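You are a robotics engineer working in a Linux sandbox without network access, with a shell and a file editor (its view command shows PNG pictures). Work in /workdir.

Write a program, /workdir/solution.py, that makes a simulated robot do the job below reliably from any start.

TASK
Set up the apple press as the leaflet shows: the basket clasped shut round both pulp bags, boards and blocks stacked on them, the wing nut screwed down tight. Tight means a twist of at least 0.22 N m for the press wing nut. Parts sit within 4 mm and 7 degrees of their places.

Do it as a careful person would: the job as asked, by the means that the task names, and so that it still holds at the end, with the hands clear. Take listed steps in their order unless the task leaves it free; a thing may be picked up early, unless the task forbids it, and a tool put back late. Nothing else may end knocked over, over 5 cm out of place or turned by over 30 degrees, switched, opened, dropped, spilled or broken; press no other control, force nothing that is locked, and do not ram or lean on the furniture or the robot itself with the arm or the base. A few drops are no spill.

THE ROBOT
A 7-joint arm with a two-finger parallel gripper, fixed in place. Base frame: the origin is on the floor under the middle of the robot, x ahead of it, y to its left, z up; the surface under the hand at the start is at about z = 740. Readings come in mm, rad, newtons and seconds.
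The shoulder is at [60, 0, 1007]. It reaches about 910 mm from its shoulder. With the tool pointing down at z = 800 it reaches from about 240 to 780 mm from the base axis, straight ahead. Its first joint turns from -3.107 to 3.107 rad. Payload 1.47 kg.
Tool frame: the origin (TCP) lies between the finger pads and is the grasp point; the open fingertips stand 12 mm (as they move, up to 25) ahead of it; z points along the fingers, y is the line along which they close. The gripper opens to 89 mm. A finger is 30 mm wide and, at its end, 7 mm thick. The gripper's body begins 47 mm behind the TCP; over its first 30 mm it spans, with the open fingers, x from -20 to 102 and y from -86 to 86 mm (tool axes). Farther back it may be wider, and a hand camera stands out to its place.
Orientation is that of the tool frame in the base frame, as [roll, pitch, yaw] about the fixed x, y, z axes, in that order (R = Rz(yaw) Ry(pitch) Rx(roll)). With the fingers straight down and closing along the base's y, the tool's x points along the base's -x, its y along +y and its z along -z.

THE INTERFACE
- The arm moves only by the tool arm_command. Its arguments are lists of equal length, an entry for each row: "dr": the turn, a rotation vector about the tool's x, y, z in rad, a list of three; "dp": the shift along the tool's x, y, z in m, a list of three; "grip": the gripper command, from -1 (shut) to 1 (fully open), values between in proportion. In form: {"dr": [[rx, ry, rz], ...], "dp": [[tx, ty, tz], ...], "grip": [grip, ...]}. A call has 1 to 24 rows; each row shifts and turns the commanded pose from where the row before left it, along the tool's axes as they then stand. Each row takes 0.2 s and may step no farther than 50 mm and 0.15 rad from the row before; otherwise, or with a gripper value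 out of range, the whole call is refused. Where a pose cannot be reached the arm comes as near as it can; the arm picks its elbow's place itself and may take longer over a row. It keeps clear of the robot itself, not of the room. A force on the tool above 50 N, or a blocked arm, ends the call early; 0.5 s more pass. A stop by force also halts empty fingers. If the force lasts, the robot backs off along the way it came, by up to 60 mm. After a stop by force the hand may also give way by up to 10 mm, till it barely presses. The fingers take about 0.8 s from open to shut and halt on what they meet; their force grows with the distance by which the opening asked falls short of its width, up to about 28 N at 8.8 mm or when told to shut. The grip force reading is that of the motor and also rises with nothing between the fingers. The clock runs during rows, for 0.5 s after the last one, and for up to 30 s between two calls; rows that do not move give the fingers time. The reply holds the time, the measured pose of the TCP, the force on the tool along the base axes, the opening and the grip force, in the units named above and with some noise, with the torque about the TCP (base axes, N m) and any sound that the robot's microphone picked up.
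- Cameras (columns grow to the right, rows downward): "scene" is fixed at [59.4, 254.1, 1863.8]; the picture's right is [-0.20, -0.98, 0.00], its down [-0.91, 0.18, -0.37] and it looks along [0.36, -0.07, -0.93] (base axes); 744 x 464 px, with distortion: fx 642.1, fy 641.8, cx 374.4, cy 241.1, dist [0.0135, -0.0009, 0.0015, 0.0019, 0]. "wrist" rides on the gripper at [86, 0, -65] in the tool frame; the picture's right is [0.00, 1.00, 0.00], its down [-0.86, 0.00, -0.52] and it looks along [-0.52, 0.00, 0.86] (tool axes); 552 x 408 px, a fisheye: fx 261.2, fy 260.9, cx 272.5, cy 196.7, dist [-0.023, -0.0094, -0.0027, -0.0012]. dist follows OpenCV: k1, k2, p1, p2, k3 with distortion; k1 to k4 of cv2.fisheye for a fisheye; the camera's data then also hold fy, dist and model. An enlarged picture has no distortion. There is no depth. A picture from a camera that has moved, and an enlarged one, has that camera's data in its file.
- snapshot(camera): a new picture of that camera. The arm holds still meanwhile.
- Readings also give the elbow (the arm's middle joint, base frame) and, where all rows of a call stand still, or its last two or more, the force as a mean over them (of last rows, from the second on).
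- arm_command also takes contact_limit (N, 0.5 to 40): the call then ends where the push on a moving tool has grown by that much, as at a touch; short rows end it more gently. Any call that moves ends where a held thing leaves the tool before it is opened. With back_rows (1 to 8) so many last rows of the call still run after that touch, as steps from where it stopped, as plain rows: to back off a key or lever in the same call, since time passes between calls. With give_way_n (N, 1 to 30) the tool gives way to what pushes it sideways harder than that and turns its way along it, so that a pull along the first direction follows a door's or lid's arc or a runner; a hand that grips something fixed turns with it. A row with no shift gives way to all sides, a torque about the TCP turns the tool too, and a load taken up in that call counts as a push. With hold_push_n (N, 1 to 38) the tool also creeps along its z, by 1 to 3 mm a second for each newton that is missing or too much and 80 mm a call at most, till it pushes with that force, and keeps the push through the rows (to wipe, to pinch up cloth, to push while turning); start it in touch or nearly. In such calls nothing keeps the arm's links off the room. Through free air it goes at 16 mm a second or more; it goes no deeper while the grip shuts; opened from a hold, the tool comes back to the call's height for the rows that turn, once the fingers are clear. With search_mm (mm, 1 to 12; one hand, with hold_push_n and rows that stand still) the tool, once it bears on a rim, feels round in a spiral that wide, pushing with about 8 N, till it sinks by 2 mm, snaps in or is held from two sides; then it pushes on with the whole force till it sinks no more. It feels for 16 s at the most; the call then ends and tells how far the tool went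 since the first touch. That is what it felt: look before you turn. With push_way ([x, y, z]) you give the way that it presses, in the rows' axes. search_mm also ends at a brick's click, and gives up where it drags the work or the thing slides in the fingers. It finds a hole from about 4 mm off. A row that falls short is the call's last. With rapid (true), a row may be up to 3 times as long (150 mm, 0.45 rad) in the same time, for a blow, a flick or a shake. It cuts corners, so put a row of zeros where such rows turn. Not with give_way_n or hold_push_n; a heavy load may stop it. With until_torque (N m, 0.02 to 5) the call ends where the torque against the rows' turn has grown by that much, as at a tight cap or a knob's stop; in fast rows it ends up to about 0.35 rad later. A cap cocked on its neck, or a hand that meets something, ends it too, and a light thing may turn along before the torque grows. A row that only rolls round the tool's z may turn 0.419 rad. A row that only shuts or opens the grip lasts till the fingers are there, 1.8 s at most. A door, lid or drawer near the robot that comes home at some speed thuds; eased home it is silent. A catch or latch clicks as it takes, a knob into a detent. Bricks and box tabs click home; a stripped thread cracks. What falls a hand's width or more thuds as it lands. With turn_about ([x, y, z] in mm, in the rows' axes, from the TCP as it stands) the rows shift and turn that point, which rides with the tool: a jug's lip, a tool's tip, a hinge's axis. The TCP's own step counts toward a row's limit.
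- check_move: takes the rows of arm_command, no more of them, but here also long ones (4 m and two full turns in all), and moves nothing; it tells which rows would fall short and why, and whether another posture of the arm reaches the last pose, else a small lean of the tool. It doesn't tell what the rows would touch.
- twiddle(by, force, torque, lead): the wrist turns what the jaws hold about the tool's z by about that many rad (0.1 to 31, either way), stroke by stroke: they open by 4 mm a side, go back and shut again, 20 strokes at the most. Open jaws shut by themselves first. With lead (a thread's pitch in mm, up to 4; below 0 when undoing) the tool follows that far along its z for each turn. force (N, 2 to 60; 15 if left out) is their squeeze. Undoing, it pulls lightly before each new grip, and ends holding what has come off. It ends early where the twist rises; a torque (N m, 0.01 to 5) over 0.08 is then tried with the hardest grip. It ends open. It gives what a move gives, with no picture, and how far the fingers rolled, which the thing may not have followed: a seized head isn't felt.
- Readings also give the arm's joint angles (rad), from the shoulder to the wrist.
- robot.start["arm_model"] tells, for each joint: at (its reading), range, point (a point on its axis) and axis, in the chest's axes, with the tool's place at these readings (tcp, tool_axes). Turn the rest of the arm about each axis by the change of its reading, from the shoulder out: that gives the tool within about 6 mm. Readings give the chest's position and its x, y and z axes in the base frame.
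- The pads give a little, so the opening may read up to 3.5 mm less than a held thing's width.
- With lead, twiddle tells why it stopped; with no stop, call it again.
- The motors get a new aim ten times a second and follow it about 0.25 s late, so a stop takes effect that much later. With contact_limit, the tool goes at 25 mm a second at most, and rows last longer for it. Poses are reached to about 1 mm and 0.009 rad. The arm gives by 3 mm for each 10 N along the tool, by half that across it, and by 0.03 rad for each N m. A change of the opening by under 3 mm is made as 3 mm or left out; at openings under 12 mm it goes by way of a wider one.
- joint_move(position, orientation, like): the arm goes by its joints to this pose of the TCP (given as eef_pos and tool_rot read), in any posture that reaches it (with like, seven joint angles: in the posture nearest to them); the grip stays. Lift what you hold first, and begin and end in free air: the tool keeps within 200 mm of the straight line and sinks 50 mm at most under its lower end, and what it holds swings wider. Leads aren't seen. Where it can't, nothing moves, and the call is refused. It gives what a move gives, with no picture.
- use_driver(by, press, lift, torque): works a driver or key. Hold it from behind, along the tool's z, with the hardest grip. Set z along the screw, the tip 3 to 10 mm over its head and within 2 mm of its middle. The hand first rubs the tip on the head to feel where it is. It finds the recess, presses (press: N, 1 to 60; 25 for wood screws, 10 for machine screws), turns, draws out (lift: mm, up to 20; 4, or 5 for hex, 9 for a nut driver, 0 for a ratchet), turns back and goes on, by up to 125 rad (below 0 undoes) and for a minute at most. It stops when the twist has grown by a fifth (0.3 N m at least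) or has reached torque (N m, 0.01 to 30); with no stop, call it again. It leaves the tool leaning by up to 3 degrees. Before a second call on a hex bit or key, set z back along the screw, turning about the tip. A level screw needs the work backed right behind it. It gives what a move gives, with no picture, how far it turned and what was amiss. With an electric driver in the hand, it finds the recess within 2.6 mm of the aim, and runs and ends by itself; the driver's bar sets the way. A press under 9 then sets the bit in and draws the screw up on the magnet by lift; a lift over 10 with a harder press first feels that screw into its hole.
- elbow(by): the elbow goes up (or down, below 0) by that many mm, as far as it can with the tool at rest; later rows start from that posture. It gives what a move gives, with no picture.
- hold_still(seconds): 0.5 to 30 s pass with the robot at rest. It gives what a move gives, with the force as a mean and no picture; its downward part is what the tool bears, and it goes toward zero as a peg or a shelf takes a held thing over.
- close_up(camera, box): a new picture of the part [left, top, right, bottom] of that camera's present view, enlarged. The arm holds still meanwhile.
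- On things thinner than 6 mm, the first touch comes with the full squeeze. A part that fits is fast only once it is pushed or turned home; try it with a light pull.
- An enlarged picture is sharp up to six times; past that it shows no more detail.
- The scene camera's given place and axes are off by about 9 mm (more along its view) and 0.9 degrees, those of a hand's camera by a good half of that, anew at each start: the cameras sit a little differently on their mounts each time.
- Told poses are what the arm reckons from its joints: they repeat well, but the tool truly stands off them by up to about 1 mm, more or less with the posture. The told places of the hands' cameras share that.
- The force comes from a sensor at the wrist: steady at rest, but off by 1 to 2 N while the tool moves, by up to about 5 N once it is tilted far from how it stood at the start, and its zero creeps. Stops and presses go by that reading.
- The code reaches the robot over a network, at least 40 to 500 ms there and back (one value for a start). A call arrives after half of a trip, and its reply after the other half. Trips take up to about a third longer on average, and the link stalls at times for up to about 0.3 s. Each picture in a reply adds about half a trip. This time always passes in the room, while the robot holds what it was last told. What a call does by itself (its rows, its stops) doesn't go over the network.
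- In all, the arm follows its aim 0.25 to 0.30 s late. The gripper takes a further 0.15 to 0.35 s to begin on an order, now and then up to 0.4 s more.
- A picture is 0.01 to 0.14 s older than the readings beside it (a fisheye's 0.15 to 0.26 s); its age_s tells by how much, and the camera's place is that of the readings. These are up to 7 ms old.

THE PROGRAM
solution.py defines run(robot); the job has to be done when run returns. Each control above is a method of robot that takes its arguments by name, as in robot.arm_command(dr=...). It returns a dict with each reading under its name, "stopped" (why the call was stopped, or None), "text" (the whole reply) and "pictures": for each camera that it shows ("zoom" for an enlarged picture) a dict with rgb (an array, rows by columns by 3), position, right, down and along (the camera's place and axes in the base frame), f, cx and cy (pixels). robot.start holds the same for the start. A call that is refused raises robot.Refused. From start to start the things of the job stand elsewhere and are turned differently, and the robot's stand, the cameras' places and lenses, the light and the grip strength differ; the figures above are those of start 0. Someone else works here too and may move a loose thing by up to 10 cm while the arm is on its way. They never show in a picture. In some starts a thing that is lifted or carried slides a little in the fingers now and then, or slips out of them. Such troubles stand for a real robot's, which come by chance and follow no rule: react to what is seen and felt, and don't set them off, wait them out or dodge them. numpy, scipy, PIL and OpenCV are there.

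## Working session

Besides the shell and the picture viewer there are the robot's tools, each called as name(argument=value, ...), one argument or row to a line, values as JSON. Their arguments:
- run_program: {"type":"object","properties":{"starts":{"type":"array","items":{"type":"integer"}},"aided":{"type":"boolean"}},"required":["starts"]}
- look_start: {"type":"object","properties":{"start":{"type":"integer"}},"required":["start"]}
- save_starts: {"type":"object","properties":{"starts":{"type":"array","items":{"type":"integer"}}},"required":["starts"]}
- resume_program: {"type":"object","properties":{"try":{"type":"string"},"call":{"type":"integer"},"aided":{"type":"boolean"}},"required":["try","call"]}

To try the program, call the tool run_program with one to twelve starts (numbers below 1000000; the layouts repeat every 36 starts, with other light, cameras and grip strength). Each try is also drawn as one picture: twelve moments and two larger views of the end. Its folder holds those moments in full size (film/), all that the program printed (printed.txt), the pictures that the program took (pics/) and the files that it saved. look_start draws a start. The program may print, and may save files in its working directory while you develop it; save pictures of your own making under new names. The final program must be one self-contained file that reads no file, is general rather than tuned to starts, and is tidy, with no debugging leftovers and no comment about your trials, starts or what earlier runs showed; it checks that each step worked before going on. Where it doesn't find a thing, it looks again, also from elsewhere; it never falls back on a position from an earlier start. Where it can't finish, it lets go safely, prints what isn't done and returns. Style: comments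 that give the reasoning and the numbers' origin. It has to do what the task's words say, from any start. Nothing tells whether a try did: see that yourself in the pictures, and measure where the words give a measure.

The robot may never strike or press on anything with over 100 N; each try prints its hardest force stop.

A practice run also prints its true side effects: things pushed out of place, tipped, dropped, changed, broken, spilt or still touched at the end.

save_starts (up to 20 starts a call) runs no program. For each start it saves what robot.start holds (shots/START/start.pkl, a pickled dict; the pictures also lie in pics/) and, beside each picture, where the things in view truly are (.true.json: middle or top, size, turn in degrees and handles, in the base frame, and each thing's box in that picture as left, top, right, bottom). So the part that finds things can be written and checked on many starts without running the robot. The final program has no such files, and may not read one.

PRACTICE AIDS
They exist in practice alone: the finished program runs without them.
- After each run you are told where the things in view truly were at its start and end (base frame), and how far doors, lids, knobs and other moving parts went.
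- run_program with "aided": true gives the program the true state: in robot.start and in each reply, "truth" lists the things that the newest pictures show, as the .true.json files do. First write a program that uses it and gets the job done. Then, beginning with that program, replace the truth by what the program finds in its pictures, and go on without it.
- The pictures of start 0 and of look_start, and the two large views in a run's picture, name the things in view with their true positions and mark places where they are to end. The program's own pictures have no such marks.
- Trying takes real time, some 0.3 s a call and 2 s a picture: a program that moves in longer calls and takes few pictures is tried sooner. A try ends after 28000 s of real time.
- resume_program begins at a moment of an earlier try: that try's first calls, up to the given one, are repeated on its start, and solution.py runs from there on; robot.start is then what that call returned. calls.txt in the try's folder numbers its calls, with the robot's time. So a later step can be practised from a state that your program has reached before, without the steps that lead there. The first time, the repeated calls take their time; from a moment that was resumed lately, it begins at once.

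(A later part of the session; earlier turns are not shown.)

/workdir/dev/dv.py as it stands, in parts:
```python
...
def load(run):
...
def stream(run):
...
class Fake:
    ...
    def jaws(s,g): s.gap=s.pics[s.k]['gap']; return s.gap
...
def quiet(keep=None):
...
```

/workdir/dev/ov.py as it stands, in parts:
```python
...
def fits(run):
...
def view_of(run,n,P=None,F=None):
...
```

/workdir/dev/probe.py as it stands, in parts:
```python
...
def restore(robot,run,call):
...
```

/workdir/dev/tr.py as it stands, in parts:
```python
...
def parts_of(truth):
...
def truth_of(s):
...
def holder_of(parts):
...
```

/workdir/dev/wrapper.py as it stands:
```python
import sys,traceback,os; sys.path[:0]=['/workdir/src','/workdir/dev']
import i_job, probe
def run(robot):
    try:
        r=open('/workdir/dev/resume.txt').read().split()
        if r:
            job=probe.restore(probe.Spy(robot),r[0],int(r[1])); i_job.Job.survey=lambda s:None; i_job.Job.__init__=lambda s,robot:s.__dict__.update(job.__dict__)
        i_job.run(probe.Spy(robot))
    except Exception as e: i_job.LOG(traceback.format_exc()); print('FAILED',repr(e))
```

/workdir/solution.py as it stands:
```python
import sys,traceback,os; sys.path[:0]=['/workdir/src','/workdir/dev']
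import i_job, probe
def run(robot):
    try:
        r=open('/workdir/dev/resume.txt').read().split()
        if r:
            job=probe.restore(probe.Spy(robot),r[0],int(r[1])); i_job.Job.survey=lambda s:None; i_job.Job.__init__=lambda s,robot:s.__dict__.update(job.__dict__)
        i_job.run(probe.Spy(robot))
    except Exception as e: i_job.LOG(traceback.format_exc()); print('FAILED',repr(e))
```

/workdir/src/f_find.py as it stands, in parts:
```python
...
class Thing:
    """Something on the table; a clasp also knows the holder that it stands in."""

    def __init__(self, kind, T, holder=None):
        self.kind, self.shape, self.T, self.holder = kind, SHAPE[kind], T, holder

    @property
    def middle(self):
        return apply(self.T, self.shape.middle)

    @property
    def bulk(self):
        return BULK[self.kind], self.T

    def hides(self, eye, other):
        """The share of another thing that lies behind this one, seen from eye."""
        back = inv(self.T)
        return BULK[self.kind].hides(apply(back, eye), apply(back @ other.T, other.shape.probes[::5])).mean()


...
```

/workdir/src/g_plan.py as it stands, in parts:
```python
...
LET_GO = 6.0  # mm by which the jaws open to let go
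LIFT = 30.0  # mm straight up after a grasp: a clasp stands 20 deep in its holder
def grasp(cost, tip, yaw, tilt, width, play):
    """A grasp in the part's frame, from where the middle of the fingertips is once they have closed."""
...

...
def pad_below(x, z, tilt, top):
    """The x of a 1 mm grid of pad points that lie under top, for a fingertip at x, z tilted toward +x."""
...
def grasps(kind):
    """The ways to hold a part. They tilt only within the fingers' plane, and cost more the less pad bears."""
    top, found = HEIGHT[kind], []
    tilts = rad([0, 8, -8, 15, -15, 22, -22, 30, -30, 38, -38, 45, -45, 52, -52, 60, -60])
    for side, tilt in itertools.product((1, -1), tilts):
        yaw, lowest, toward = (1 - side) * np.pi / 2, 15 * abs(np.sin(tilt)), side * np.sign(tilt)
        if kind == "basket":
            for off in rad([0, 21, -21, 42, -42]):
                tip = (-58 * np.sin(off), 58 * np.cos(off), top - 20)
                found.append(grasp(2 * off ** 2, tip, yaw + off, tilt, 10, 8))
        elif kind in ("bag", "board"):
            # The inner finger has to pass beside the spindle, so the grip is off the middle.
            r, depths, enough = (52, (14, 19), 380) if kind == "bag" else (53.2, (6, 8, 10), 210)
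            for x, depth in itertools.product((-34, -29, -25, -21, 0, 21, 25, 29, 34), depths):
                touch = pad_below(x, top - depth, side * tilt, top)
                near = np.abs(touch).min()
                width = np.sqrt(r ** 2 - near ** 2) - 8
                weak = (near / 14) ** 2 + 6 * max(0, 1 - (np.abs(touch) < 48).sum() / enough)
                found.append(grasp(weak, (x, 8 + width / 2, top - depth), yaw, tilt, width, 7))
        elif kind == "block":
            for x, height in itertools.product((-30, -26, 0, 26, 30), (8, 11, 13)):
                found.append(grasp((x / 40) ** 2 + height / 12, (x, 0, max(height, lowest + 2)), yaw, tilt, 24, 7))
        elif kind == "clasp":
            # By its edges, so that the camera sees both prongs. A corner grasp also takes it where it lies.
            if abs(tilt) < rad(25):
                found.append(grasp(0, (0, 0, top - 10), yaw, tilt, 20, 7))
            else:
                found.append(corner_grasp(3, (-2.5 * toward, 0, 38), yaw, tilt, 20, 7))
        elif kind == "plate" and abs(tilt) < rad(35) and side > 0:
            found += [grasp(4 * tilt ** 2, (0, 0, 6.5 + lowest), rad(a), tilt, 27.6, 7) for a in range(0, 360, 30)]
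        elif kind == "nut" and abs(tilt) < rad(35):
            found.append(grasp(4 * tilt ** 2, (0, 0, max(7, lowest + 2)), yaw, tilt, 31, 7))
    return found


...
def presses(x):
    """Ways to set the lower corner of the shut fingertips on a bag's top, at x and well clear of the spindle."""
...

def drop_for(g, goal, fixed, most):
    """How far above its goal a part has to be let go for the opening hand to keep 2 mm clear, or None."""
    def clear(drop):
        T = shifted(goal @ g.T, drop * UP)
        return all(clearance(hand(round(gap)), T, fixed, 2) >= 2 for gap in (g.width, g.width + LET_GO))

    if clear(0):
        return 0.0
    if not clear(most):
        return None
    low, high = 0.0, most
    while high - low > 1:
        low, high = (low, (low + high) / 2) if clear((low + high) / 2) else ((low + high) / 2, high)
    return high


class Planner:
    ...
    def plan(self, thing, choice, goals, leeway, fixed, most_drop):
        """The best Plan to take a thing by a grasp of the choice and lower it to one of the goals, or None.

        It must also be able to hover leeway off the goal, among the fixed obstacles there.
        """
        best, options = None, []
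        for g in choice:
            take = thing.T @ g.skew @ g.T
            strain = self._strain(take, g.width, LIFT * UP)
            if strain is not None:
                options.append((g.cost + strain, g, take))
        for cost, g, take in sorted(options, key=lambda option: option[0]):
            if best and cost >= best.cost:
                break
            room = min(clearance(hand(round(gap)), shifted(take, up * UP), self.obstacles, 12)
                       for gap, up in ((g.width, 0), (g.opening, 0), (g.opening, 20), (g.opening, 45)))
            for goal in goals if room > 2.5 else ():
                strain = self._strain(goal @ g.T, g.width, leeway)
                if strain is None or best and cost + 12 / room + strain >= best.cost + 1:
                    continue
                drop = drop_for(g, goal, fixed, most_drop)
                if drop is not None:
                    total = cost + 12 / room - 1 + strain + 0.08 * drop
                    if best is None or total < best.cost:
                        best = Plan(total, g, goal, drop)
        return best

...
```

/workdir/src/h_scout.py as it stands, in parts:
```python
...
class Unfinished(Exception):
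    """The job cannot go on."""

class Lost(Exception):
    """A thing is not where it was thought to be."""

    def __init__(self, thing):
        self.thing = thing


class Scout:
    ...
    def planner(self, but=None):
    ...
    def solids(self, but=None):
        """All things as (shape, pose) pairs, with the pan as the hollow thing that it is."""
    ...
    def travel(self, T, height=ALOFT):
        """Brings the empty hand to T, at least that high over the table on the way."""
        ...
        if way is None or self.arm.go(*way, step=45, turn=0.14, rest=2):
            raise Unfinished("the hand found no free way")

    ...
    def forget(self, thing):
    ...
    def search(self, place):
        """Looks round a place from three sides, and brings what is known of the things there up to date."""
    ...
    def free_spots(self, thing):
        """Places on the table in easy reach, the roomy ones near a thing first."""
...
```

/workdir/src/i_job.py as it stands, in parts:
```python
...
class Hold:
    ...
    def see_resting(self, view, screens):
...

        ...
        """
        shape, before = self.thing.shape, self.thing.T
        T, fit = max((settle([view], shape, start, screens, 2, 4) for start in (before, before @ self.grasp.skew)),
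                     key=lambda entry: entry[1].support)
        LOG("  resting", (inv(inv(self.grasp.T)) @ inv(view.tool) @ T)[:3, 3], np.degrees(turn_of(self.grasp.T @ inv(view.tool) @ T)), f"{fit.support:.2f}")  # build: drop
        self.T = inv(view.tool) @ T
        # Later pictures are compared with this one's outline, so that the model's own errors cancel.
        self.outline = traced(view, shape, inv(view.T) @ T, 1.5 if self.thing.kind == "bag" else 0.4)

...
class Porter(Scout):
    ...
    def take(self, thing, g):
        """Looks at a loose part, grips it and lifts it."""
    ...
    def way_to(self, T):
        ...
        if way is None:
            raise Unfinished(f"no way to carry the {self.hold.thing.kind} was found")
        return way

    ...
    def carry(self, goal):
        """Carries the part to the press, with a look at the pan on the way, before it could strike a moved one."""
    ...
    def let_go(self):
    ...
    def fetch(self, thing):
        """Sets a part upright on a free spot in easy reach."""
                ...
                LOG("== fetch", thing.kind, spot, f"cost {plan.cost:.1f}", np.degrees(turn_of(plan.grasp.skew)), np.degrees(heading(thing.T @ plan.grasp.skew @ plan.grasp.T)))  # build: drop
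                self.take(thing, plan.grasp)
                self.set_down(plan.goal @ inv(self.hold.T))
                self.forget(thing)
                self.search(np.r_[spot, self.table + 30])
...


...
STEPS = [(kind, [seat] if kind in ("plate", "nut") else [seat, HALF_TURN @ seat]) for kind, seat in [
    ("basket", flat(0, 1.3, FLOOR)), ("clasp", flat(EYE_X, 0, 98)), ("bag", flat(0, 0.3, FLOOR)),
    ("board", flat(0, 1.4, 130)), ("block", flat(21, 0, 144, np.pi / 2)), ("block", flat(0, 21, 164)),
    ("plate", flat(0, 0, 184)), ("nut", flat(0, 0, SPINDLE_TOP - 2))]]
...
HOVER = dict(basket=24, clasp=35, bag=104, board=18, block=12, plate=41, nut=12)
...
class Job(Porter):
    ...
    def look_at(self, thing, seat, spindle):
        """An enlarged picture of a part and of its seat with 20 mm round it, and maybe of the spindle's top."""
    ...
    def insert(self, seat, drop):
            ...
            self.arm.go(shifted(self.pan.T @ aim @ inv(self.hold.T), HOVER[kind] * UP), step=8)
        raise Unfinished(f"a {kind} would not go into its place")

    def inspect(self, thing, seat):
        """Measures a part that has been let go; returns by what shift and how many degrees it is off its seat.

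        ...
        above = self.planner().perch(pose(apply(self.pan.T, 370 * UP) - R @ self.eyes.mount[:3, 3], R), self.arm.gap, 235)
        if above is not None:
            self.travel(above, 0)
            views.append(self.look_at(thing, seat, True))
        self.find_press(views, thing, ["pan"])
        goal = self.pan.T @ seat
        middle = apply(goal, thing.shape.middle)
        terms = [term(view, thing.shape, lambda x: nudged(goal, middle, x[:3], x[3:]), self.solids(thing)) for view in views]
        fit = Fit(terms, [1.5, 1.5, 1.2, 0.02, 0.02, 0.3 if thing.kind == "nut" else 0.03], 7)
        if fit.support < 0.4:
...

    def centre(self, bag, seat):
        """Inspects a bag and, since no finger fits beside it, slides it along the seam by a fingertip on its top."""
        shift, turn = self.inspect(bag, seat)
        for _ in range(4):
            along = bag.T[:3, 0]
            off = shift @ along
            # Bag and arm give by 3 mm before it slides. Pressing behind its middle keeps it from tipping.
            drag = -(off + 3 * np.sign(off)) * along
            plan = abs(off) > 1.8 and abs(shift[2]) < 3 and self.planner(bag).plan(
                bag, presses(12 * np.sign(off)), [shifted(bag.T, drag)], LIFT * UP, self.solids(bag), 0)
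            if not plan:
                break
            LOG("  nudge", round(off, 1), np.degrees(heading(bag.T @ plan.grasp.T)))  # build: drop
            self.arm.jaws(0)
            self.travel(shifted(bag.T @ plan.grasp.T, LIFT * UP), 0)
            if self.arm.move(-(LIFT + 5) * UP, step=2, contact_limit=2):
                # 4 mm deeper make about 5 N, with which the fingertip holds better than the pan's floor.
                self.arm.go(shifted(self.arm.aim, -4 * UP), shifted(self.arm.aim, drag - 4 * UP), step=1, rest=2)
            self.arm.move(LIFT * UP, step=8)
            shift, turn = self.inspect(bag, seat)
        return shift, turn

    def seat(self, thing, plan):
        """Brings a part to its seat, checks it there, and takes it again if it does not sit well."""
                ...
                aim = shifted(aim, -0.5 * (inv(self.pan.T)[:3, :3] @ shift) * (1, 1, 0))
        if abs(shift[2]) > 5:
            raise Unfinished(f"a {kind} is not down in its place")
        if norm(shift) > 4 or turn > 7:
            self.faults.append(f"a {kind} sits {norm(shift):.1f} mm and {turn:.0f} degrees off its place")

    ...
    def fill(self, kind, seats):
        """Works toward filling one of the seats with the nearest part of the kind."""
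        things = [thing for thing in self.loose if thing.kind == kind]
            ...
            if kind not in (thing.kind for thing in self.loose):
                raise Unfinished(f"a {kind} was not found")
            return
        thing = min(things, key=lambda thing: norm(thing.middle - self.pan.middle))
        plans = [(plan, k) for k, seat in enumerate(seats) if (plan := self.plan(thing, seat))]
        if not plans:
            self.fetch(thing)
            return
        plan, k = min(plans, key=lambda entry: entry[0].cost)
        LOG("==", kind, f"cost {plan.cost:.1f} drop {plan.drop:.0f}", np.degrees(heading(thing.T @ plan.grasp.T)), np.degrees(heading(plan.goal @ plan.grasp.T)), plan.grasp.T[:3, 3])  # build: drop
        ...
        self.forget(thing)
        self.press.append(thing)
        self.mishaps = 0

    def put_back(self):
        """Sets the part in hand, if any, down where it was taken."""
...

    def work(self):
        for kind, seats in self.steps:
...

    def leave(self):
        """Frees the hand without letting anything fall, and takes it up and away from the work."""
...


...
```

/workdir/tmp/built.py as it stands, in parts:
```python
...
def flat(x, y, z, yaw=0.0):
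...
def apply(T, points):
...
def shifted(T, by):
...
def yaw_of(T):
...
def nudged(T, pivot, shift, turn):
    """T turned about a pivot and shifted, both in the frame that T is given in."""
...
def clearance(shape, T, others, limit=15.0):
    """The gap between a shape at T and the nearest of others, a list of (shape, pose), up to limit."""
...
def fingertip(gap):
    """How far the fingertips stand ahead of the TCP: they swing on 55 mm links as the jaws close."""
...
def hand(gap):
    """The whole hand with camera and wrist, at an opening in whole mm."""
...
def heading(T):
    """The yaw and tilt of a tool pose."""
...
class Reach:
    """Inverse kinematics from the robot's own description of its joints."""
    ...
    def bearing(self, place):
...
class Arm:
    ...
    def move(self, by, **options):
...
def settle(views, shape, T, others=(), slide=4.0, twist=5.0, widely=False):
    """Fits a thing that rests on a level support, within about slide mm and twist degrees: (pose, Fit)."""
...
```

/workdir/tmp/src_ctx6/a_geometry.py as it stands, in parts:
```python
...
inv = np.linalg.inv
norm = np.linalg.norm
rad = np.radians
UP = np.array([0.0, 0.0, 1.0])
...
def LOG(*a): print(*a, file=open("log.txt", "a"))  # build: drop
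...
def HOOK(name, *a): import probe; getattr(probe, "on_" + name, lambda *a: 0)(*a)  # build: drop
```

```bash
cd /workdir; for s in $(seq 0 23); do f=$(ls -d runs/*_start$s 2>/dev/null | while read d; do grep -l "^  stand" $d/log.txt 2>/dev/null; done | tail -1); [ -n "$f" ] && echo $s $(grep -h "^  stand" $f | head -2 | sed 's/stand//; s/0\.[0-9][0-9] [0-9]*$//'); done; cat dev/t21.py | head -30; cat dev/dv.py
```

```text
0 [677.3 456.4 738.9] -86 [ 872. -110.5 738.9] 90
1 [799.8 575.4 739.4] 135 [260. 861. 739.4] -48
2 [ 871.6 -260.8 739. ] 90 [708.9 267.2 739. ] -89
3 [ 869.8 -209.8 738.5] 90 [696.1 309.5 738.5] -93
4 [685.4 317.6 739.7] -89 [ 872.6 -261.3 739.7] 90
5 [802.4 504.6 740. ] 135 [320.2 738.9 740. ] -46
8 [ 873.1 -161. 740.4] 90 [705.8 366.3 740.4] -89
9 [ 872. -158.7 739.6] 90 [699.2 409.8 739.6] -92
15 [801.4 505.9 739.6] 135 [337.3 741.5 739.6] -45
18 [ 872.6 -110.6 739.6] 90 [688.3 375.9 739.6] -93
23 [701. 204.2 739.4] -86 [ 871.8 -259.1 739.4] 90
from dv import *
import i_job,probe
from i_job import *
job=probe.restore(None,'025_start8',146); job.stands=job.loose=job.press=[]
for h in (0,280): print(len(job.planner().route(job.outlook(0,470,.3),job.outlook(-.7,350,.55),hand(89).skin,25,h)))
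import sys; sys.path[:0]=['/workdir/src','/workdir/dev','/workdir']
import pickle, numpy as np, cv2, time
np.set_printoptions(suppress=True,linewidth=200,precision=2)
from f_find import *
from mont import mont
def load(run):
    out=[]
    for p in pickle.load(open(f'/workdir/runs/{run}/pics.pkl','rb')):
        v=View(p); v.pic=p; v.tag=p['tag']; out.append(v)
    return out
def bright(rgb,g=.65): return np.clip((rgb/255.)**g*280,0,255).astype(np.uint8)
def draw(view,shape,T,screens=(),up=1,img=None,col=None):
    if img is None: img=cv2.resize(bright(view.rgb),None,fx=up,fy=up,interpolation=cv2.INTER_CUBIC)
    e=Edges(view,shape,T,screens,1.5)
    if len(e.points):
        ok=(e.strength*np.exp(-0.5*(e.offset/np.maximum(.5*e.scale,1)[:,None])**2)).max(1)>.3
        for (u,v),o in zip((e.pixels+.5)*up-.5,ok):
            cv2.circle(img,(int(round(u*4)),int(round(v*4))),3,col or ((0,255,0) if o else (0,120,255)),-1,cv2.LINE_AA,2)
    return img
def shapefit(terms,build,par,free,widths=(1.5,1,.7,.5,.4)):
    """terms: (view, shapename, posefn(par), extra) ; build(name,par,extra)->Shape ; free: names. shape params start with 's'"""
    from scipy.spatial import cKDTree
    par=dict(par)
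    for width in widths:
        cache={}; Js=[];rs=[];ws=[]
        for v,name,pf,extra in terms:
            key=(name,extra)
            if key not in cache:
                m=build(name,par,extra); D={}
                for k in free:
                    if k.startswith('s'+name+'_'):
                        m2=build(name,{**par,k:par[k]+.01},extra)
                        F=lambda m:np.c_[m.points,10*np.abs(m.along),10*m.owner]
                        j=cKDTree(F(m2)).query(F(m))[1]; d=m2.points[j]-m.points; d-=(d*m2.along[j]).sum(1)[:,None]*m2.along[j]; d[norm(d,axis=1)>.06]=0; D[k]=d
                cache[key]=m,D,cKDTree(m.points)
            m,D,tree=cache[key]; T=pf(par); e=Edges(v,m,T,(),3*width)
            if not len(e.points): continue
            i=tree.query(e.points)[1]; off,q=e.nearest(width); J=np.zeros((len(off),len(free)))
            for c,k in enumerate(free):
                if k in D: J[:,c]=((v.pixels(apply(T,e.points+D[k][i]))-e.pixels)*e.across).sum(1)*100
                elif k[0]!='s':
                    T2=pf({**par,k:par[k]+.01})
                    if not np.array_equal(T2,T): J[:,c]=e.shifts(T2)*100
            Js.append(J/e.scale[:,None]); rs.append(off/e.scale); ws.append(e.weight*q)
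        J,r,w=map(np.concatenate,(Js,rs,ws)); d=np.zeros(len(free))
        for it in range(6):
            rr=r-J@d; W=w/(1+(rr/width)**2)**2; d=np.linalg.solve(J.T@(J*W[:,None])+.5*np.eye(len(d)),J.T@(W*r))
        for c,k in enumerate(free): par[k]+=d[c]
    print('median miss',np.median(np.abs(rr[w>.3])).round(3))
    return par
def pr(par,pre): print({k.split('_')[-1]:round(float(v),2) for k,v in par.items() if k.startswith(pre)})
def survey_of(s):
    par=pickle.load(open('/workdir/tmp/par.pkl','rb')); x=np.array([par[f'c{s}_{i}'] for i in range(6)])+[0,0,1.4,0,0,0]
    V=load(f'008_start{s}')
    for v in V: v.T=v.told@pose(x[:3],x[3:]*.005)
    return V,pickle.load(open(f'/workdir/runs/008_start{s}/truth.pkl','rb'))
import a_geometry,e_eyes,f_find
e_eyes.KEEP=lambda *a:None
def stream(run):
    out=[]
    with open(f'/workdir/runs/{run}/pics.pks','rb') as f:
        while True:
            try: out.append(pickle.load(f))
            except EOFError: return out
class Fake:
    """replays pictures in order"""
    def __init__(s,run):
        s.pics=stream(run); s.k=1; st=int(run.split('start')[1]); s.start=pickle.load(open(f'/workdir/shots/{st%36}/start.pkl','rb')); s.start['pictures']['wrist']=s.pics[0]
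        s.reach=Reach(s.start); s.T=pose(s.start['eef_pos'],Rotation.from_euler('xyz',s.start['tool_rot']).as_matrix()); s.gap=88.7; s.T=s.pics[0].get('arm',s.T); s.mount=inv(s.T)@View(s.pics[0]).told
    def jaws(s,g): s.gap=s.pics[s.k]['gap']; return s.gap
    def snapshot(s,**k): s.gap=s.pics[s.k]['gap']; s.k+=1; p=s.pics[s.k-1]; s.T=p.get('arm',View(p).told@inv(s.mount)); return {'pictures':{'wrist':p,'zoom':p}}
    close_up=snapshot
def eyes_of(run):
    f=Fake(run); e=Eyes(f,f); e.calibrate_on_fingers(); return e
def quiet(keep=None):
    for m in sys.modules.values():
        if getattr(m,'__file__',None) and '/workdir/src' in m.__file__: m.LOG=keep or (lambda *a:None)
```

```bash
cd /workdir; grep -n "== \|resting\|held\|#.*err\|lowered\|checkpoint" runs/031_start1/log.txt | sed -n 1,45p | cut -c1-170; grep -h "gap [3-6]\.[0-9] \|gap [3-6]\.[0-9]$" runs/0[01]*/log.txt | head -5 | cut -c1-200; cat dev/ov.py
```

```text
46:checkpoint 40
47:== basket cost 0.1 drop 0 [150.9  15. ] [-44.9  15. ] [ 6.5 58.  98.1]
52:    #17 err basket [-2.2 -1.  -0.6] y0.2 lean 0.0/0
55:    #18 err basket [-0.7 -0.8 -0.6] y0.1 lean 0.0/0
59:  resting [ 1.7 -0.1  0.8] [-0.1  0.2  1.6] 0.62
60:    #19 err basket [ 0.3 -0.5 -0.6] y0.2 lean 0.1/1
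66:  held [-0.3 -0.5  0.5 -0.2  0.2  0.1] 0.70 n155
68:    #21 err basket [ 0.5  1.1 -1.3] y-0.2 lean 0.5/1 pan [ 0.6  0.6 -1.7] y0.0 lean 0.0/0
70:  held [-0.  -0.   0.4 -0.1  0.5  0.1] 0.73 n213
72:    #22 err basket [ 0.7  1.3 -1.7] y-0.3 lean 0.6/1 pan [ 0.4  0.8 -1.1] y0.0 lean 0.0/0
75:  lowered [ 0.7 -0.6 -0.5] drop 0.0 True
81:    #24 err basket [ 0.1  0.3 -0.2] y0.1 lean 0.3/0 pan [ 0.1 -0.  -0.1] y0.1 lean 0.0/0
82:checkpoint 64
93:checkpoint 81
94:== basket cost 0.8 drop 0 [118.5  30. ] [114.1  30. ] [32.4 49.7 95.6]
101:    #33 err basket [-1.7 -0.1 -0.6] y0.3 lean 0.0/0
104:    #34 err basket [-0.9 -0.8 -0.6] y0.4 lean 0.0/0
108:  resting [ 0.8 -2.6 -1. ] [ 0.1 -0.2  0.9] 0.22
109:    #35 err basket [-3.1  1.2 -0.6] y-6.9 lean 0.0/1
114:  held [-0.2 -0.1 -0.2 -0.2 -0.1  0.1] 0.66 n92
116:    #37 err basket [-2.8  1.1 -1.2] y-7.2 lean 0.4/1 pan [ 0.5  0.  -0.8] y0.0 lean 0.0/0
118:  held [ 0.  -0.   0.4  0.1  0.2  0.1] 0.69 n133
120:    #38 err basket [-3.4  0.8 -1. ] y-7.0 lean 0.4/1 pan [ 0.3 -0.4 -0.6] y0.2 lean 0.0/0
123:  lowered [ 0.3 -1.  21.4] drop 0.0 True
125:  held [ 0.2 -0.2  0.2  0.2  1.2  0.4] 0.67 n134
127:    #39 err basket [-3.5  0.4 -1.3] y-6.7 lean 0.8/1 pan [ 0.3 -0.4 -0.4] y0.3 lean 0.0/0
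130:  lowered [-0.2 -0.  22.7] drop 0.0 True
132:  held [ 0.5 -0.   0.2  0.2  1.9  0.2] 0.62 n134
134:    #40 err basket [-3.3  0.6 -1.4] y-6.9 lean 1.5/2 pan [ 0.4 -0.6 -0.5] y0.2 lean 0.0/0
136:  held [-0.1 -0.   0.3 -0.1  0.2  0. ] 0.62 n132
138:    #41 err basket [-3.   0.5 -1. ] y-7.1 lean 0.2/1 pan [ 0.3 -0.4 -0.3] y0.2 lean 0.0/0
141:  lowered [ 0.1 -0.3 22.4] drop 0.0 True
143:  held [ 0.3 -0.   0.4 -0.   1.8  0. ] 0.59 n134
145:    #42 err basket [-2.9  0.4 -1.5] y-7.1 lean 1.7/2 pan [ 0.6 -0.7 -0.3] y0.2 lean 0.0/0
147:  held [ 0.  -0.1 -0.2  0.  -0.2  0.1] 0.59 n132
149:    #43 err basket [-2.4  0.7 -1.6] y-6.7 lean 0.3/1 pan [ 0.6 -0.6 -0.6] y0.2 lean 0.0/0
152:  lowered [-0.4  0.1 23.1] drop 0.0 True
154:  held [ 0.2  0.   0.4 -0.   1.2 -0.1] 0.57 n128
156:    #44 err basket [-2.9  0.6 -2.2] y-7.0 lean 1.2/1 pan [ 0.3 -0.7 -0.2] y0.2 lean 0.0/0
158:  held [-0.  -0.  -0.1 -0.  -0.1  0.1] 0.56 n131
160:    #45 err basket [-3.6  1.  -1.2] y-7.1 lean 0.1/1 pan [ 0.2 -0.4 -0.4] y0.2 lean 0.0/0
163:  lowered [ 0.6 -0.2  9. ] drop 0.0 True
165:  held [ 0.6  0.   0.4 -0.   2.3 -0.1] 0.58 n134
167:    #46 err basket [-3.   0.6 -1.8] y-6.5 lean 2.3/3 pan [ 0.4 -0.7 -0.4] y0.3 lean 0.0/0
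169:  held [ 0.1  0.   0.  -0.   0.1 -0. ] 0.56 n131
    108.0 [ 521.3 -235.6  808.5] F [ 0.1  0.1 -0.1] T [0. 0. 0.] gap 4.8  
    110.2 [ 521.9 -236.1  838.6] F [-0.2  0.  -0.4] T [ 3. -2.  0.] gap 4.8  
    113.8 [ 520.5 -235.3 1089.2] F [-0.5  0.2 -0.2] T [ 2. -4.  1.] gap 4.8  
    115.7 [ 507.8   91.3 1090.1] F [-0.1  0.4 -0.3] T [-4.  0.  0.] gap 4.8  
    118.6 [507.6  88.8 939.2] F [ 0.2  0.2 -0.8] T [-3.  2.  1.] gap 4.8  
from dv import *
def fits(run):
    out={}
    with open(f'/workdir/runs/{run}/fits.pks','rb') as f:
        while True:
            try: d=pickle.load(f); out[d['n']]=d
            except EOFError: return out
def view_of(run,n,P=None,F=None):
    P=P or stream(run); F=F or fits(run); f=Fake(run); f.pics=P; e=Eyes(f,f); e.nudge=F[min(F,key=lambda k:abs(k-n))]['nudge']; f.gap=P[n]['gap']; f.T=P[n].get('arm',View(P[n]).told@inv(e.mount)); return e._view(P[n]),e
if __name__=='__main__':
    run=sys.argv[1]; P=stream(run); F=fits(run); ims=[]; up=float(sys.argv[2])
    for a in sys.argv[3:]:
        n=int(a.rstrip('r')); v,e=view_of(run,n,P,F); im=cv2.resize(bright(v.rgb,.8),None,fx=up,fy=up,interpolation=cv2.INTER_CUBIC)
        if n in F and not a.endswith('r'):
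            th=[(SHAPE[k],inv(v.T)@T) for k,T in F[n]['things'] if k!='stand']
            for i,(sh,T) in enumerate(th): im=draw(v,sh,T,th[:i]+th[i+1:],up=up,img=im)
        cv2.putText(im,str(n),(5,20),0,.7,(255,0,0),2); ims.append(im)
    mont(ims,'/workdir/tmp/a.png',min(len(ims),max(1,int(1700/552/up))))
```

```bash
cd /workdir; cp -r src tmp/src_ctx7; python - <<'E'
import re
p='src/g_plan.py'; s=open(p).read()
s=s.replace('''            for off in rad([0, 21, -21, 42, -42]):
                tip = (-58 * np.sin(off), 58 * np.cos(off), top - 20)
                found.append(grasp(2 * off ** 2, tip, yaw + off, tilt, 10, 8))
''','''            # The inner pad bears with its two ends, which have to lie evenly about a gap between staves.
            touch = side * pad_below(0, top - 20, tilt, top)
            for off in rad([0, 20.4, -20.4, 40.8, -40.8]):
                tip = apply(flat(0, 0, 0, off), (-(touch.min() + touch.max()) / 2, 58, top - 20))
                found.append(grasp(2 * off ** 2, tip, yaw + off, tilt, 10, 8))
''')
s=s.replace('''            # By its edges, so that the camera sees both prongs. A corner grasp also takes it where it lies.
            if abs(tilt) < rad(25):
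                found.append(grasp(0, (0, 0, top - 10), yaw, tilt, 20, 7))
            else:
''','''            # Best by its edges, so that the camera sees both prongs. A corner grasp also takes it where it lies.
            if abs(tilt) < rad(25):
                found += [grasp((1 - depth / 10) * 3, (0, 0, top - depth), yaw, tilt, 20, 7) for depth in (10, 9, 7)]
                found.append(grasp(2.5, (0, 0, top - 9 + lowest), yaw + np.pi / 2, tilt, 5, 7))
            else:
''')
open(p,'w').write(s)
E
cd dev; cat > t23.py <<'E'
from dv import *
import i_job,probe,ov
from i_job import *
quiet(print)
run='031_start1'; P=stream(run); F=ov.fits(run)
v,e=ov.view_of(run,35,P,F); before=F[34]['things'][-1][1]; shape=SHAPE['basket']
pinch=apply(v.tool,25*UP)
for a in (0,4,-4,8,-8):
    t=time.time(); T,fit=settle([v],shape,nudged(before,pinch,np.zeros(3),(0,0,rad(a))),[],2,4); print(a,round(fit.support,2),np.degrees(yaw_of(inv(before)@T)).round(1),round(time.time()-t,2))
E
OMP_NUM_THREADS=1 python t23.py | tail -5
```

```text
0 0.22 0.7 0.14
4 0.61 7.6 0.14
-4 0.16 -0.9 0.16
8 0.61 7.6 0.14
-8 0.11 -8.0 0.15
```

```bash
cd /workdir; python - <<'E'
import glob,re,os
import numpy as np
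for d in sorted(glob.glob('runs/*')):
    f=d+'/log.txt'
    if not os.path.exists(f): continue
    L=open(f).read().split('\n'); n=sum(l.startswith('== ') for l in L)
    if not n: continue
    pan=None; out=[]
    for i,l in enumerate(L):
        m=re.match(r'(pan .*f \S+|  press) \[([^\]]*)\]',l)
        if m: pan=np.array(m.group(2).split(),float)
        m=re.match(r'SLIP (\w+) \[([^\]]*)\]',l)
        if m and pan is not None:
            p=np.array(m.group(2).split(),float); out.append(f"{m.group(1)} d{np.hypot(*(p-pan)[:2]):.0f} z{p[2]-740:.0f}")
    print(d[5:],n,out)
E
```

```text
009_start0 14 []
015_start2 1 []
016_start2 2 []
017_start2 1 []
018_start2 13 []
019_start0 16 []
019_start2 16 ['bag d276 z66']
020_start0 1 []
020_start8 8 []
021_start0 14 []
021_start8 6 []
023_start0 1 []
024_start15 18 ['basket d225 z70', 'clasp d110 z96']
024_start8 21 []
025_start18 6 ['basket d293 z77']
025_start23 16 []
025_start8 6 []
025_start9 14 []
030_start18 18 ['basket d98 z117', 'block d257 z33', 'nut d223 z36']
030_start8 15 []
031_start1 2 []
031_start3 14 []
031_start4 16 ['block d157 z38']
031_start5 3 []
```

```bash
cd /workdir; python - <<'E'
p='src/g_plan.py'; s=open(p).read()
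s=s.replace('''                drop = drop_for(g, goal, fixed, most_drop)
                if drop is not None:
''','''                drop = drop_for(g, goal, fixed, most_drop)
                if drop is not None and all(fits(g.width, shifted(goal @ g.T, share * leeway), fixed) for share in (0.5, 1)):
''')
s=s.replace('''def drop_for(g, goal, fixed, most):
    """How far above its goal a part has to be let go for the opening hand to keep 2 mm clear, or None."""
    def clear(drop):
        T = shifted(goal @ g.T, drop * UP)
        return all(clearance(hand(round(gap)), T, fixed, 2) >= 2 for gap in (g.width, g.width + LET_GO))
''','''def fits(gap, T, obstacles):
    """Whether the hand at T keeps 2 mm clear, which is about what arm and camera err by together."""
    return clearance(hand(round(gap)), T, obstacles, 2) >= 2


def drop_for(g, goal, fixed, most):
    """How far above its goal a part has to be let go for the opening hand to fit, or None."""
    def clear(drop):
        return all(fits(gap, shifted(goal @ g.T, drop * UP), fixed) for gap in (g.width, g.width + LET_GO))
''')
open(p,'w').write(s)

p='src/f_find.py'; s=open(p).read()
s=s.replace('''    """Something on the table; a clasp also knows the holder that it stands in."""

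    def __init__(self, kind, T, holder=None):
        self.kind, self.shape, self.T, self.holder = kind, SHAPE[kind], T, holder
''','''    """Something on the table. A clasp knows the holder that it stands in, and a part of the press its seat."""

    def __init__(self, kind, T, holder=None):
        self.kind, self.shape, self.T, self.holder, self.seat = kind, SHAPE[kind], T, holder, None
''')
open(p,'w').write(s)

p='src/h_scout.py'; s=open(p).read()
s=s.replace('''class Lost(Exception):
''','''class Blocked(Unfinished):
    """The arm has no way to where it should go; with another grasp it may have."""


class Lost(Exception):
''')
s=s.replace('raise Unfinished("the hand found no free way")','raise Blocked("the hand found no free way")')
open(p,'w').write(s)

p='src/i_job.py'; s=open(p).read()
s=s.replace('''        shape, before = self.thing.shape, self.thing.T
        T, fit = max((settle([view], shape, start, screens, 2, 4) for start in (before, before @ self.grasp.skew)),
                     key=lambda entry: entry[1].support)
''','''        shape, before = self.thing.shape, self.thing.T
        pinch = apply(view.tool, fingertip(self.grasp.width) * UP)
        starts = [(0, before), (0, before @ self.grasp.skew),
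                  *((0.05, nudged(before, pinch, np.zeros(3), (0, 0, turn))) for turn in rad([5, -5, 10, -10]))]
        _, T, fit = max(((doubt, *settle([view], shape, start, screens, 2, 4)) for doubt, start in starts),
                        key=lambda entry: entry[2].support - entry[0])
''')
s=s.replace('raise Unfinished(f"no way to carry the','raise Blocked(f"no way to carry the')
s=s.replace('''        raise Unfinished(f"a {kind} would not go into its place")
''','''        # It must sit in the fingers otherwise than thought, and has to be taken anew.
        raise Lost(self.hold.thing)
''')
s=s.replace('''        if above is not None:
            self.travel(above, 0)
            views.append(self.look_at(thing, seat, True))
''','''        if above is not None:
            with contextlib.suppress(Blocked):
                self.travel(above, 0)
                views.append(self.look_at(thing, seat, True))
''')
s=s.replace('''0.3 if thing.kind == "nut" else 0.03], 7)''','''dict(nut=0.3, clasp=0.1).get(thing.kind, 0.03)], 7)''')
s=s.replace('''    def centre(self, bag, seat):
        """Inspects a bag and, since no finger fits beside it, slides it along the seam by a fingertip on its top."""
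        shift, turn = self.inspect(bag, seat)
        for _ in range(4):
            along = bag.T[:3, 0]
            off = shift @ along
            # Bag and arm give by 3 mm before it slides. Pressing behind its middle keeps it from tipping.
            drag = -(off + 3 * np.sign(off)) * along
            plan = abs(off) > 1.8 and abs(shift[2]) < 3 and self.planner(bag).plan(
                bag, presses(12 * np.sign(off)), [shifted(bag.T, drag)], LIFT * UP, self.solids(bag), 0)
            if not plan:
                break
            LOG("  nudge", round(off, 1), np.degrees(heading(bag.T @ plan.grasp.T)))  # build: drop
            self.arm.jaws(0)
            self.travel(shifted(bag.T @ plan.grasp.T, LIFT * UP), 0)
            if self.arm.move(-(LIFT + 5) * UP, step=2, contact_limit=2):
                # 4 mm deeper make about 5 N, with which the fingertip holds better than the pan's floor.
                self.arm.go(shifted(self.arm.aim, -4 * UP), shifted(self.arm.aim, drag - 4 * UP), step=1, rest=2)
            self.arm.move(LIFT * UP, step=8)
            shift, turn = self.inspect(bag, seat)
        return shift, turn
''','''    def reach_for(self, part, choice, goal):
        """Brings the hand over a part of the press, ready to move it to a goal; returns the grasp, or None."""
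        plan = self.planner(part).plan(part, choice, [goal], LIFT * UP, self.solids(part), 0)
        with contextlib.suppress(Blocked):
            if plan:
                LOG("  nudge", part.kind, (goal - part.T)[:3, 3], np.degrees(heading(part.T @ plan.grasp.T)), plan.grasp.width)  # build: drop
                self.arm.jaws(plan.grasp.opening)
                self.travel(shifted(part.T @ plan.grasp.T, LIFT * UP), 0)
                return plan.grasp
        return None

    def centre(self, bag, seat):
        """Inspects a bag and, since no finger fits beside it, slides it along the seam by a fingertip on its top."""
        shift, turn = self.inspect(bag, seat)
        for _ in range(4):
            along = bag.T[:3, 0]
            off = shift @ along
            # Bag and arm give by 3 mm before it slides. Pressing behind its middle keeps it from tipping.
            drag = -(off + 3 * np.sign(off)) * along
            if abs(off) < 1.8 or abs(shift[2]) > 3 or not self.reach_for(bag, presses(12 * np.sign(off)), shifted(bag.T, drag)):
                break
            if self.arm.move(-(LIFT + 5) * UP, step=2, contact_limit=2):
                # 4 mm deeper make about 5 N, with which the fingertip holds better than the pan's floor.
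                self.arm.go(shifted(self.arm.aim, -4 * UP), shifted(self.arm.aim, drag - 4 * UP), step=1, rest=2)
            self.arm.move(LIFT * UP, step=8)
            shift, turn = self.inspect(bag, seat)
        return shift, turn

    def square_up(self, clasp):
        """Turns a clasp back in its eyes if need be: each millimetre that a half shifts along the seam turns it by 4 degrees."""
        for _ in range(3):
            shift, turn = self.inspect(clasp, clasp.seat)
            goal = shifted(self.pan.T @ clasp.seat, shift * (0.5, 0.5, 1))
            g = turn > 3 and self.reach_for(clasp, grasps("clasp"), goal)
            if not g:
                break
            if not self.arm.go(clasp.T @ g.T, step=4, contact_limit=5):
                self.arm.jaws(0)
                self.arm.go(goal @ g.T, turn=0.03, rest=2)
            self.let_go()
        return True
''')
s=s.replace('''        self.take(thing, plan.grasp)
        self.carry(shifted(plan.goal, 40 * outward + (HOVER[kind] + 8) * UP))
''','''        waits = [shifted(plan.goal, aside * outward + (HOVER[kind] + 8) * UP) for aside in (40, 25, 10, 0)]
        self.take(thing, plan.grasp)
        self.carry(next((T for T in waits if fits(plan.grasp.width, T @ plan.grasp.T, self.solids(thing))), waits[-1]))
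''')
s=s.replace('''        if abs(shift[2]) > 5:
            raise Unfinished(f"a {kind} is not down in its place")
''','''        if abs(shift[2]) > 5:
            raise Unfinished(f"a {kind} is not down in its place")
        thing.seat = seat
''')
s=s.replace('''        """Works toward filling one of the seats with the nearest part of the kind."""''','''        """Works toward filling one of the seats with the nearest part of the kind; returns whether all are filled."""
        HOOK("step", self)  # build: drop''')
s=s.replace('''                raise Unfinished(f"a {kind} was not found")
            return
''','''                raise Unfinished(f"a {kind} was not found")
            return False
''')
s=s.replace('''            self.fetch(thing)
            return
''','''            self.fetch(thing)
            return False
''')
s=s.replace('''        self.press.append(thing)
        self.mishaps = 0
''','''        self.press.append(thing)
        self.mishaps = 0
        return not seats
''')
a=s.index('    def work(self):'); b=s.index('    def leave(self):')
s=s[:a]+'''    def persist(self, task, *details):
        """Repeats a task till it tells that it is done, and recovers from what goes wrong meanwhile."""
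        for _ in range(12):
            try:
                if task(*details):
                    return
            except (Lost, Blocked) as trouble:
                LOG("LOST", getattr(trouble, "thing", self.pan).kind, repr(trouble))  # build: drop
                self.mishaps += 1
                place = trouble.thing if isinstance(trouble, Lost) else None
                self.put_back()
                self.arm.move(LIFT * UP, step=8)
                self.search(np.r_[place.middle[:2] if place else self.arm.T[:2, 3], self.table + 30])
        raise Unfinished("too much went wrong in one step")

    def work(self):
        for kind, seats in self.steps:
            if not seats: continue  # build: drop
            self.persist(self.fill, kind, seats)
            # Bags and boards rub on the basket halves.
            for part in self.press if kind in ("bag", "board") else ():
                if part.kind == "clasp":
                    self.persist(self.square_up, part)

'''+s[b:]
open(p,'w').write(s)
E
cat > dev/t24.py <<'E'
"""offline planning over layouts, from the truth"""
from dv import *
import i_job,probe
from i_job import *
from tr import truth_of,parts_of,holder_of
quiet()
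ST={0:[(677,456,-86),(872,-110,90)],2:[(872,-261,90),(709,267,-89)],8:[(873,-161,90),(706,366,-89)],1:[(800,575,135),(260,861,-48)],5:[(802,505,135),(320,739,-46)]}
def make(s,seed=0):
    job=probe.restore(None,'031_start5',40); parts=parts_of(truth_of(s)); job.table=740
    job.reach=Reach(pickle.load(open(f'/workdir/shots/{s}/start.pkl','rb')))
    pan=[T for k,T in parts if k=='pan'][0]; b=np.degrees(job.reach.bearing(pan[:3,3]))
    st=ST.get(s) or (ST[5] if b>35 else ST[8] if b>8 else ST[2])
    job.stands=[Thing('stand',flat(x,y,740,rad(a))) for x,y,a in st]
    job.loose=[Thing(k,T) for k,T in parts if k not in('pan',)]+[Thing('holder',T) for _,T in holder_of(parts)]
    r=np.random.default_rng(seed+100*s)
    for _ in range(200 if seed else 0):
        P=shifted(pan,(*(r.normal(size=2)*55),0))@flat(0,0,0,r.uniform(-3,3)*(seed%2))
        if norm((P-pan)[:2,3])<100 and clearance(SHAPE['pan'],P,[(t.shape,t.T) for t in job.loose+job.stands])>3: pan=P; break
    job.press=[Thing('pan',pan)]; job.steps=[(k,list(x)) for k,x in STEPS]; job.mishaps=0
    return job
if __name__=='__main__':
  for s in map(int,sys.argv[2:]):
    job=make(s,int(sys.argv[1])); out=[]
    for kind,seats in job.steps:
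        while seats:
            things=[t for t in job.loose if t.kind==kind]
            if not things: out.append(kind+'?'); th=Thing(kind,np.eye(4)); plans=[]
            else:
                th=min(things,key=lambda t:norm(t.middle-job.pan.middle)); plans=[(p,k) for k,seat in enumerate(seats) if (p:=job.plan(th,seat))]
                if not plans:
                    ok=0
                    for spot in job.free_spots(th)[::6][:1]:
                        keep=job.stands; m=th.shape.middle
                        for yaw in rad(np.arange(0,360,60)):
                            th.T=flat(450,-300 if job.pan.T[1,3]>-100 else 300,740,yaw)@flat(-m[0],-m[1],0); lo=job.loose; job.loose=[th]; ok+=any(job.plan(th,seat) for seat in seats); job.loose=lo
                    out.append(f'{kind}:FETCH({ok}/6)')
            if plans:
                p,k=min(plans,key=lambda e:e[0].cost); th.T=p.goal
                if p.cost>(4 if kind=='bag' else 2.2): out.append(f'{kind}:{p.cost:.1f}'+('f' if p.grasp.width==5 else ''))
            else: k=0; th.T=job.pan.T@seats[0]
            del seats[k]; job.forget(th); job.press.append(th)
    print(s,*out,flush=True)
E
cd dev; export OMP_NUM_THREADS=1; (time python t24.py 0 $(seq 0 2 22) > ../tmp/p0.txt 2>&1 &  python t24.py 0 $(seq 1 2 23) > ../tmp/p1.txt 2>&1; wait); sort -n ../tmp/p0.txt ../tmp/p1.txt
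```

```text
Still running in the background as job /tmp/bash_jobs.1000/e37b80815727 (pid 5143).
```

```bash
cat /tmp/bash_jobs.1000/e37b80815727/stdout /tmp/bash_jobs.1000/e37b80815727/stderr
```

```text
0
1 bag:4.0
2
3
4
5 clasp:2.5f bag? bag?
6
7
8 bag:FETCH(6/6)
9
10
11 bag:4.6 block:2.2
12
13
14 block:2.4
15 block:FETCH(6/6)
16
17
18 bag:FETCH(6/6) bag:5.3
19
20
21 bag:4.1 block:2.6
22
23 block:FETCH(6/6)

real	15m52.355s
user	15m40.312s
sys	0m0.306s
```

```bash
cd /workdir
cat dev/resume.txt; diff solution.py dev/wrapper.py; python -c "
import sys; sys.path[:0]=['src','dev']; import i_job"; cat dev/ev.py
```

```text
import sys,re
# one line of events per run
for run in sys.argv[1:]:
    out=[]; 
    for l in open(f'/workdir/runs/{run}/log.txt'):
        l=re.sub(r'\s+',' ',l).strip(); nums=[float(x) for x in re.findall(r'-?\d+\.?\d*',l)]
        if l.startswith('== fetch'): out.append('\nFETCH '+l.split()[2])
        elif l.startswith('=='): out.append('\n'*(l.split()[1] in('bag','block','plate') and l.split()[1] not in ''.join(out))+f"|{l.split()[1]}")
        elif l.startswith(('SLIP','LOST')): out.append(' '.join(l.split()[:2]))
        elif l.startswith('nudge'): out.append(f'nudge{nums[0]}')
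        elif l.startswith('lowered'): out.append('L' if nums[2]<3.5 else f'RIM{nums[2]:.0f}')
        elif l.startswith('held'): out.append('h' if max(abs(x) for x in nums[:6])<2.5 and nums[6]>.4 else f'H({nums[0]:.0f},{nums[2]:.0f},{nums[4]:.0f}d s{nums[6]})')
        elif l.startswith('seated'): out.append(f"({nums[0]:.0f},{nums[1]:.0f},{nums[2]:.0f},{nums[5]:.0f}d s{nums[6]:.1f})".replace('-0,','0,').replace('-0d','0d'))
        elif l.startswith('sight'):
            if nums[-1]<.35 or nums[-2]<.5: out.append(f'sight c{nums[-2]} s{nums[-1]}')
        elif l.startswith('pan '): out.append('PAN')
        elif l.startswith('slow'): out.append(f'{nums[1]}')
        elif l.startswith('stroke'): out.append('s')
        elif 'force' in l and 'above' in l or l.startswith(('refused','Traceback')): out.append(l[-70:])
    print(run,' '.join(out).replace('h h','hh').replace(' L ',' ').replace('s s','ss').replace('s s','ss'))
```

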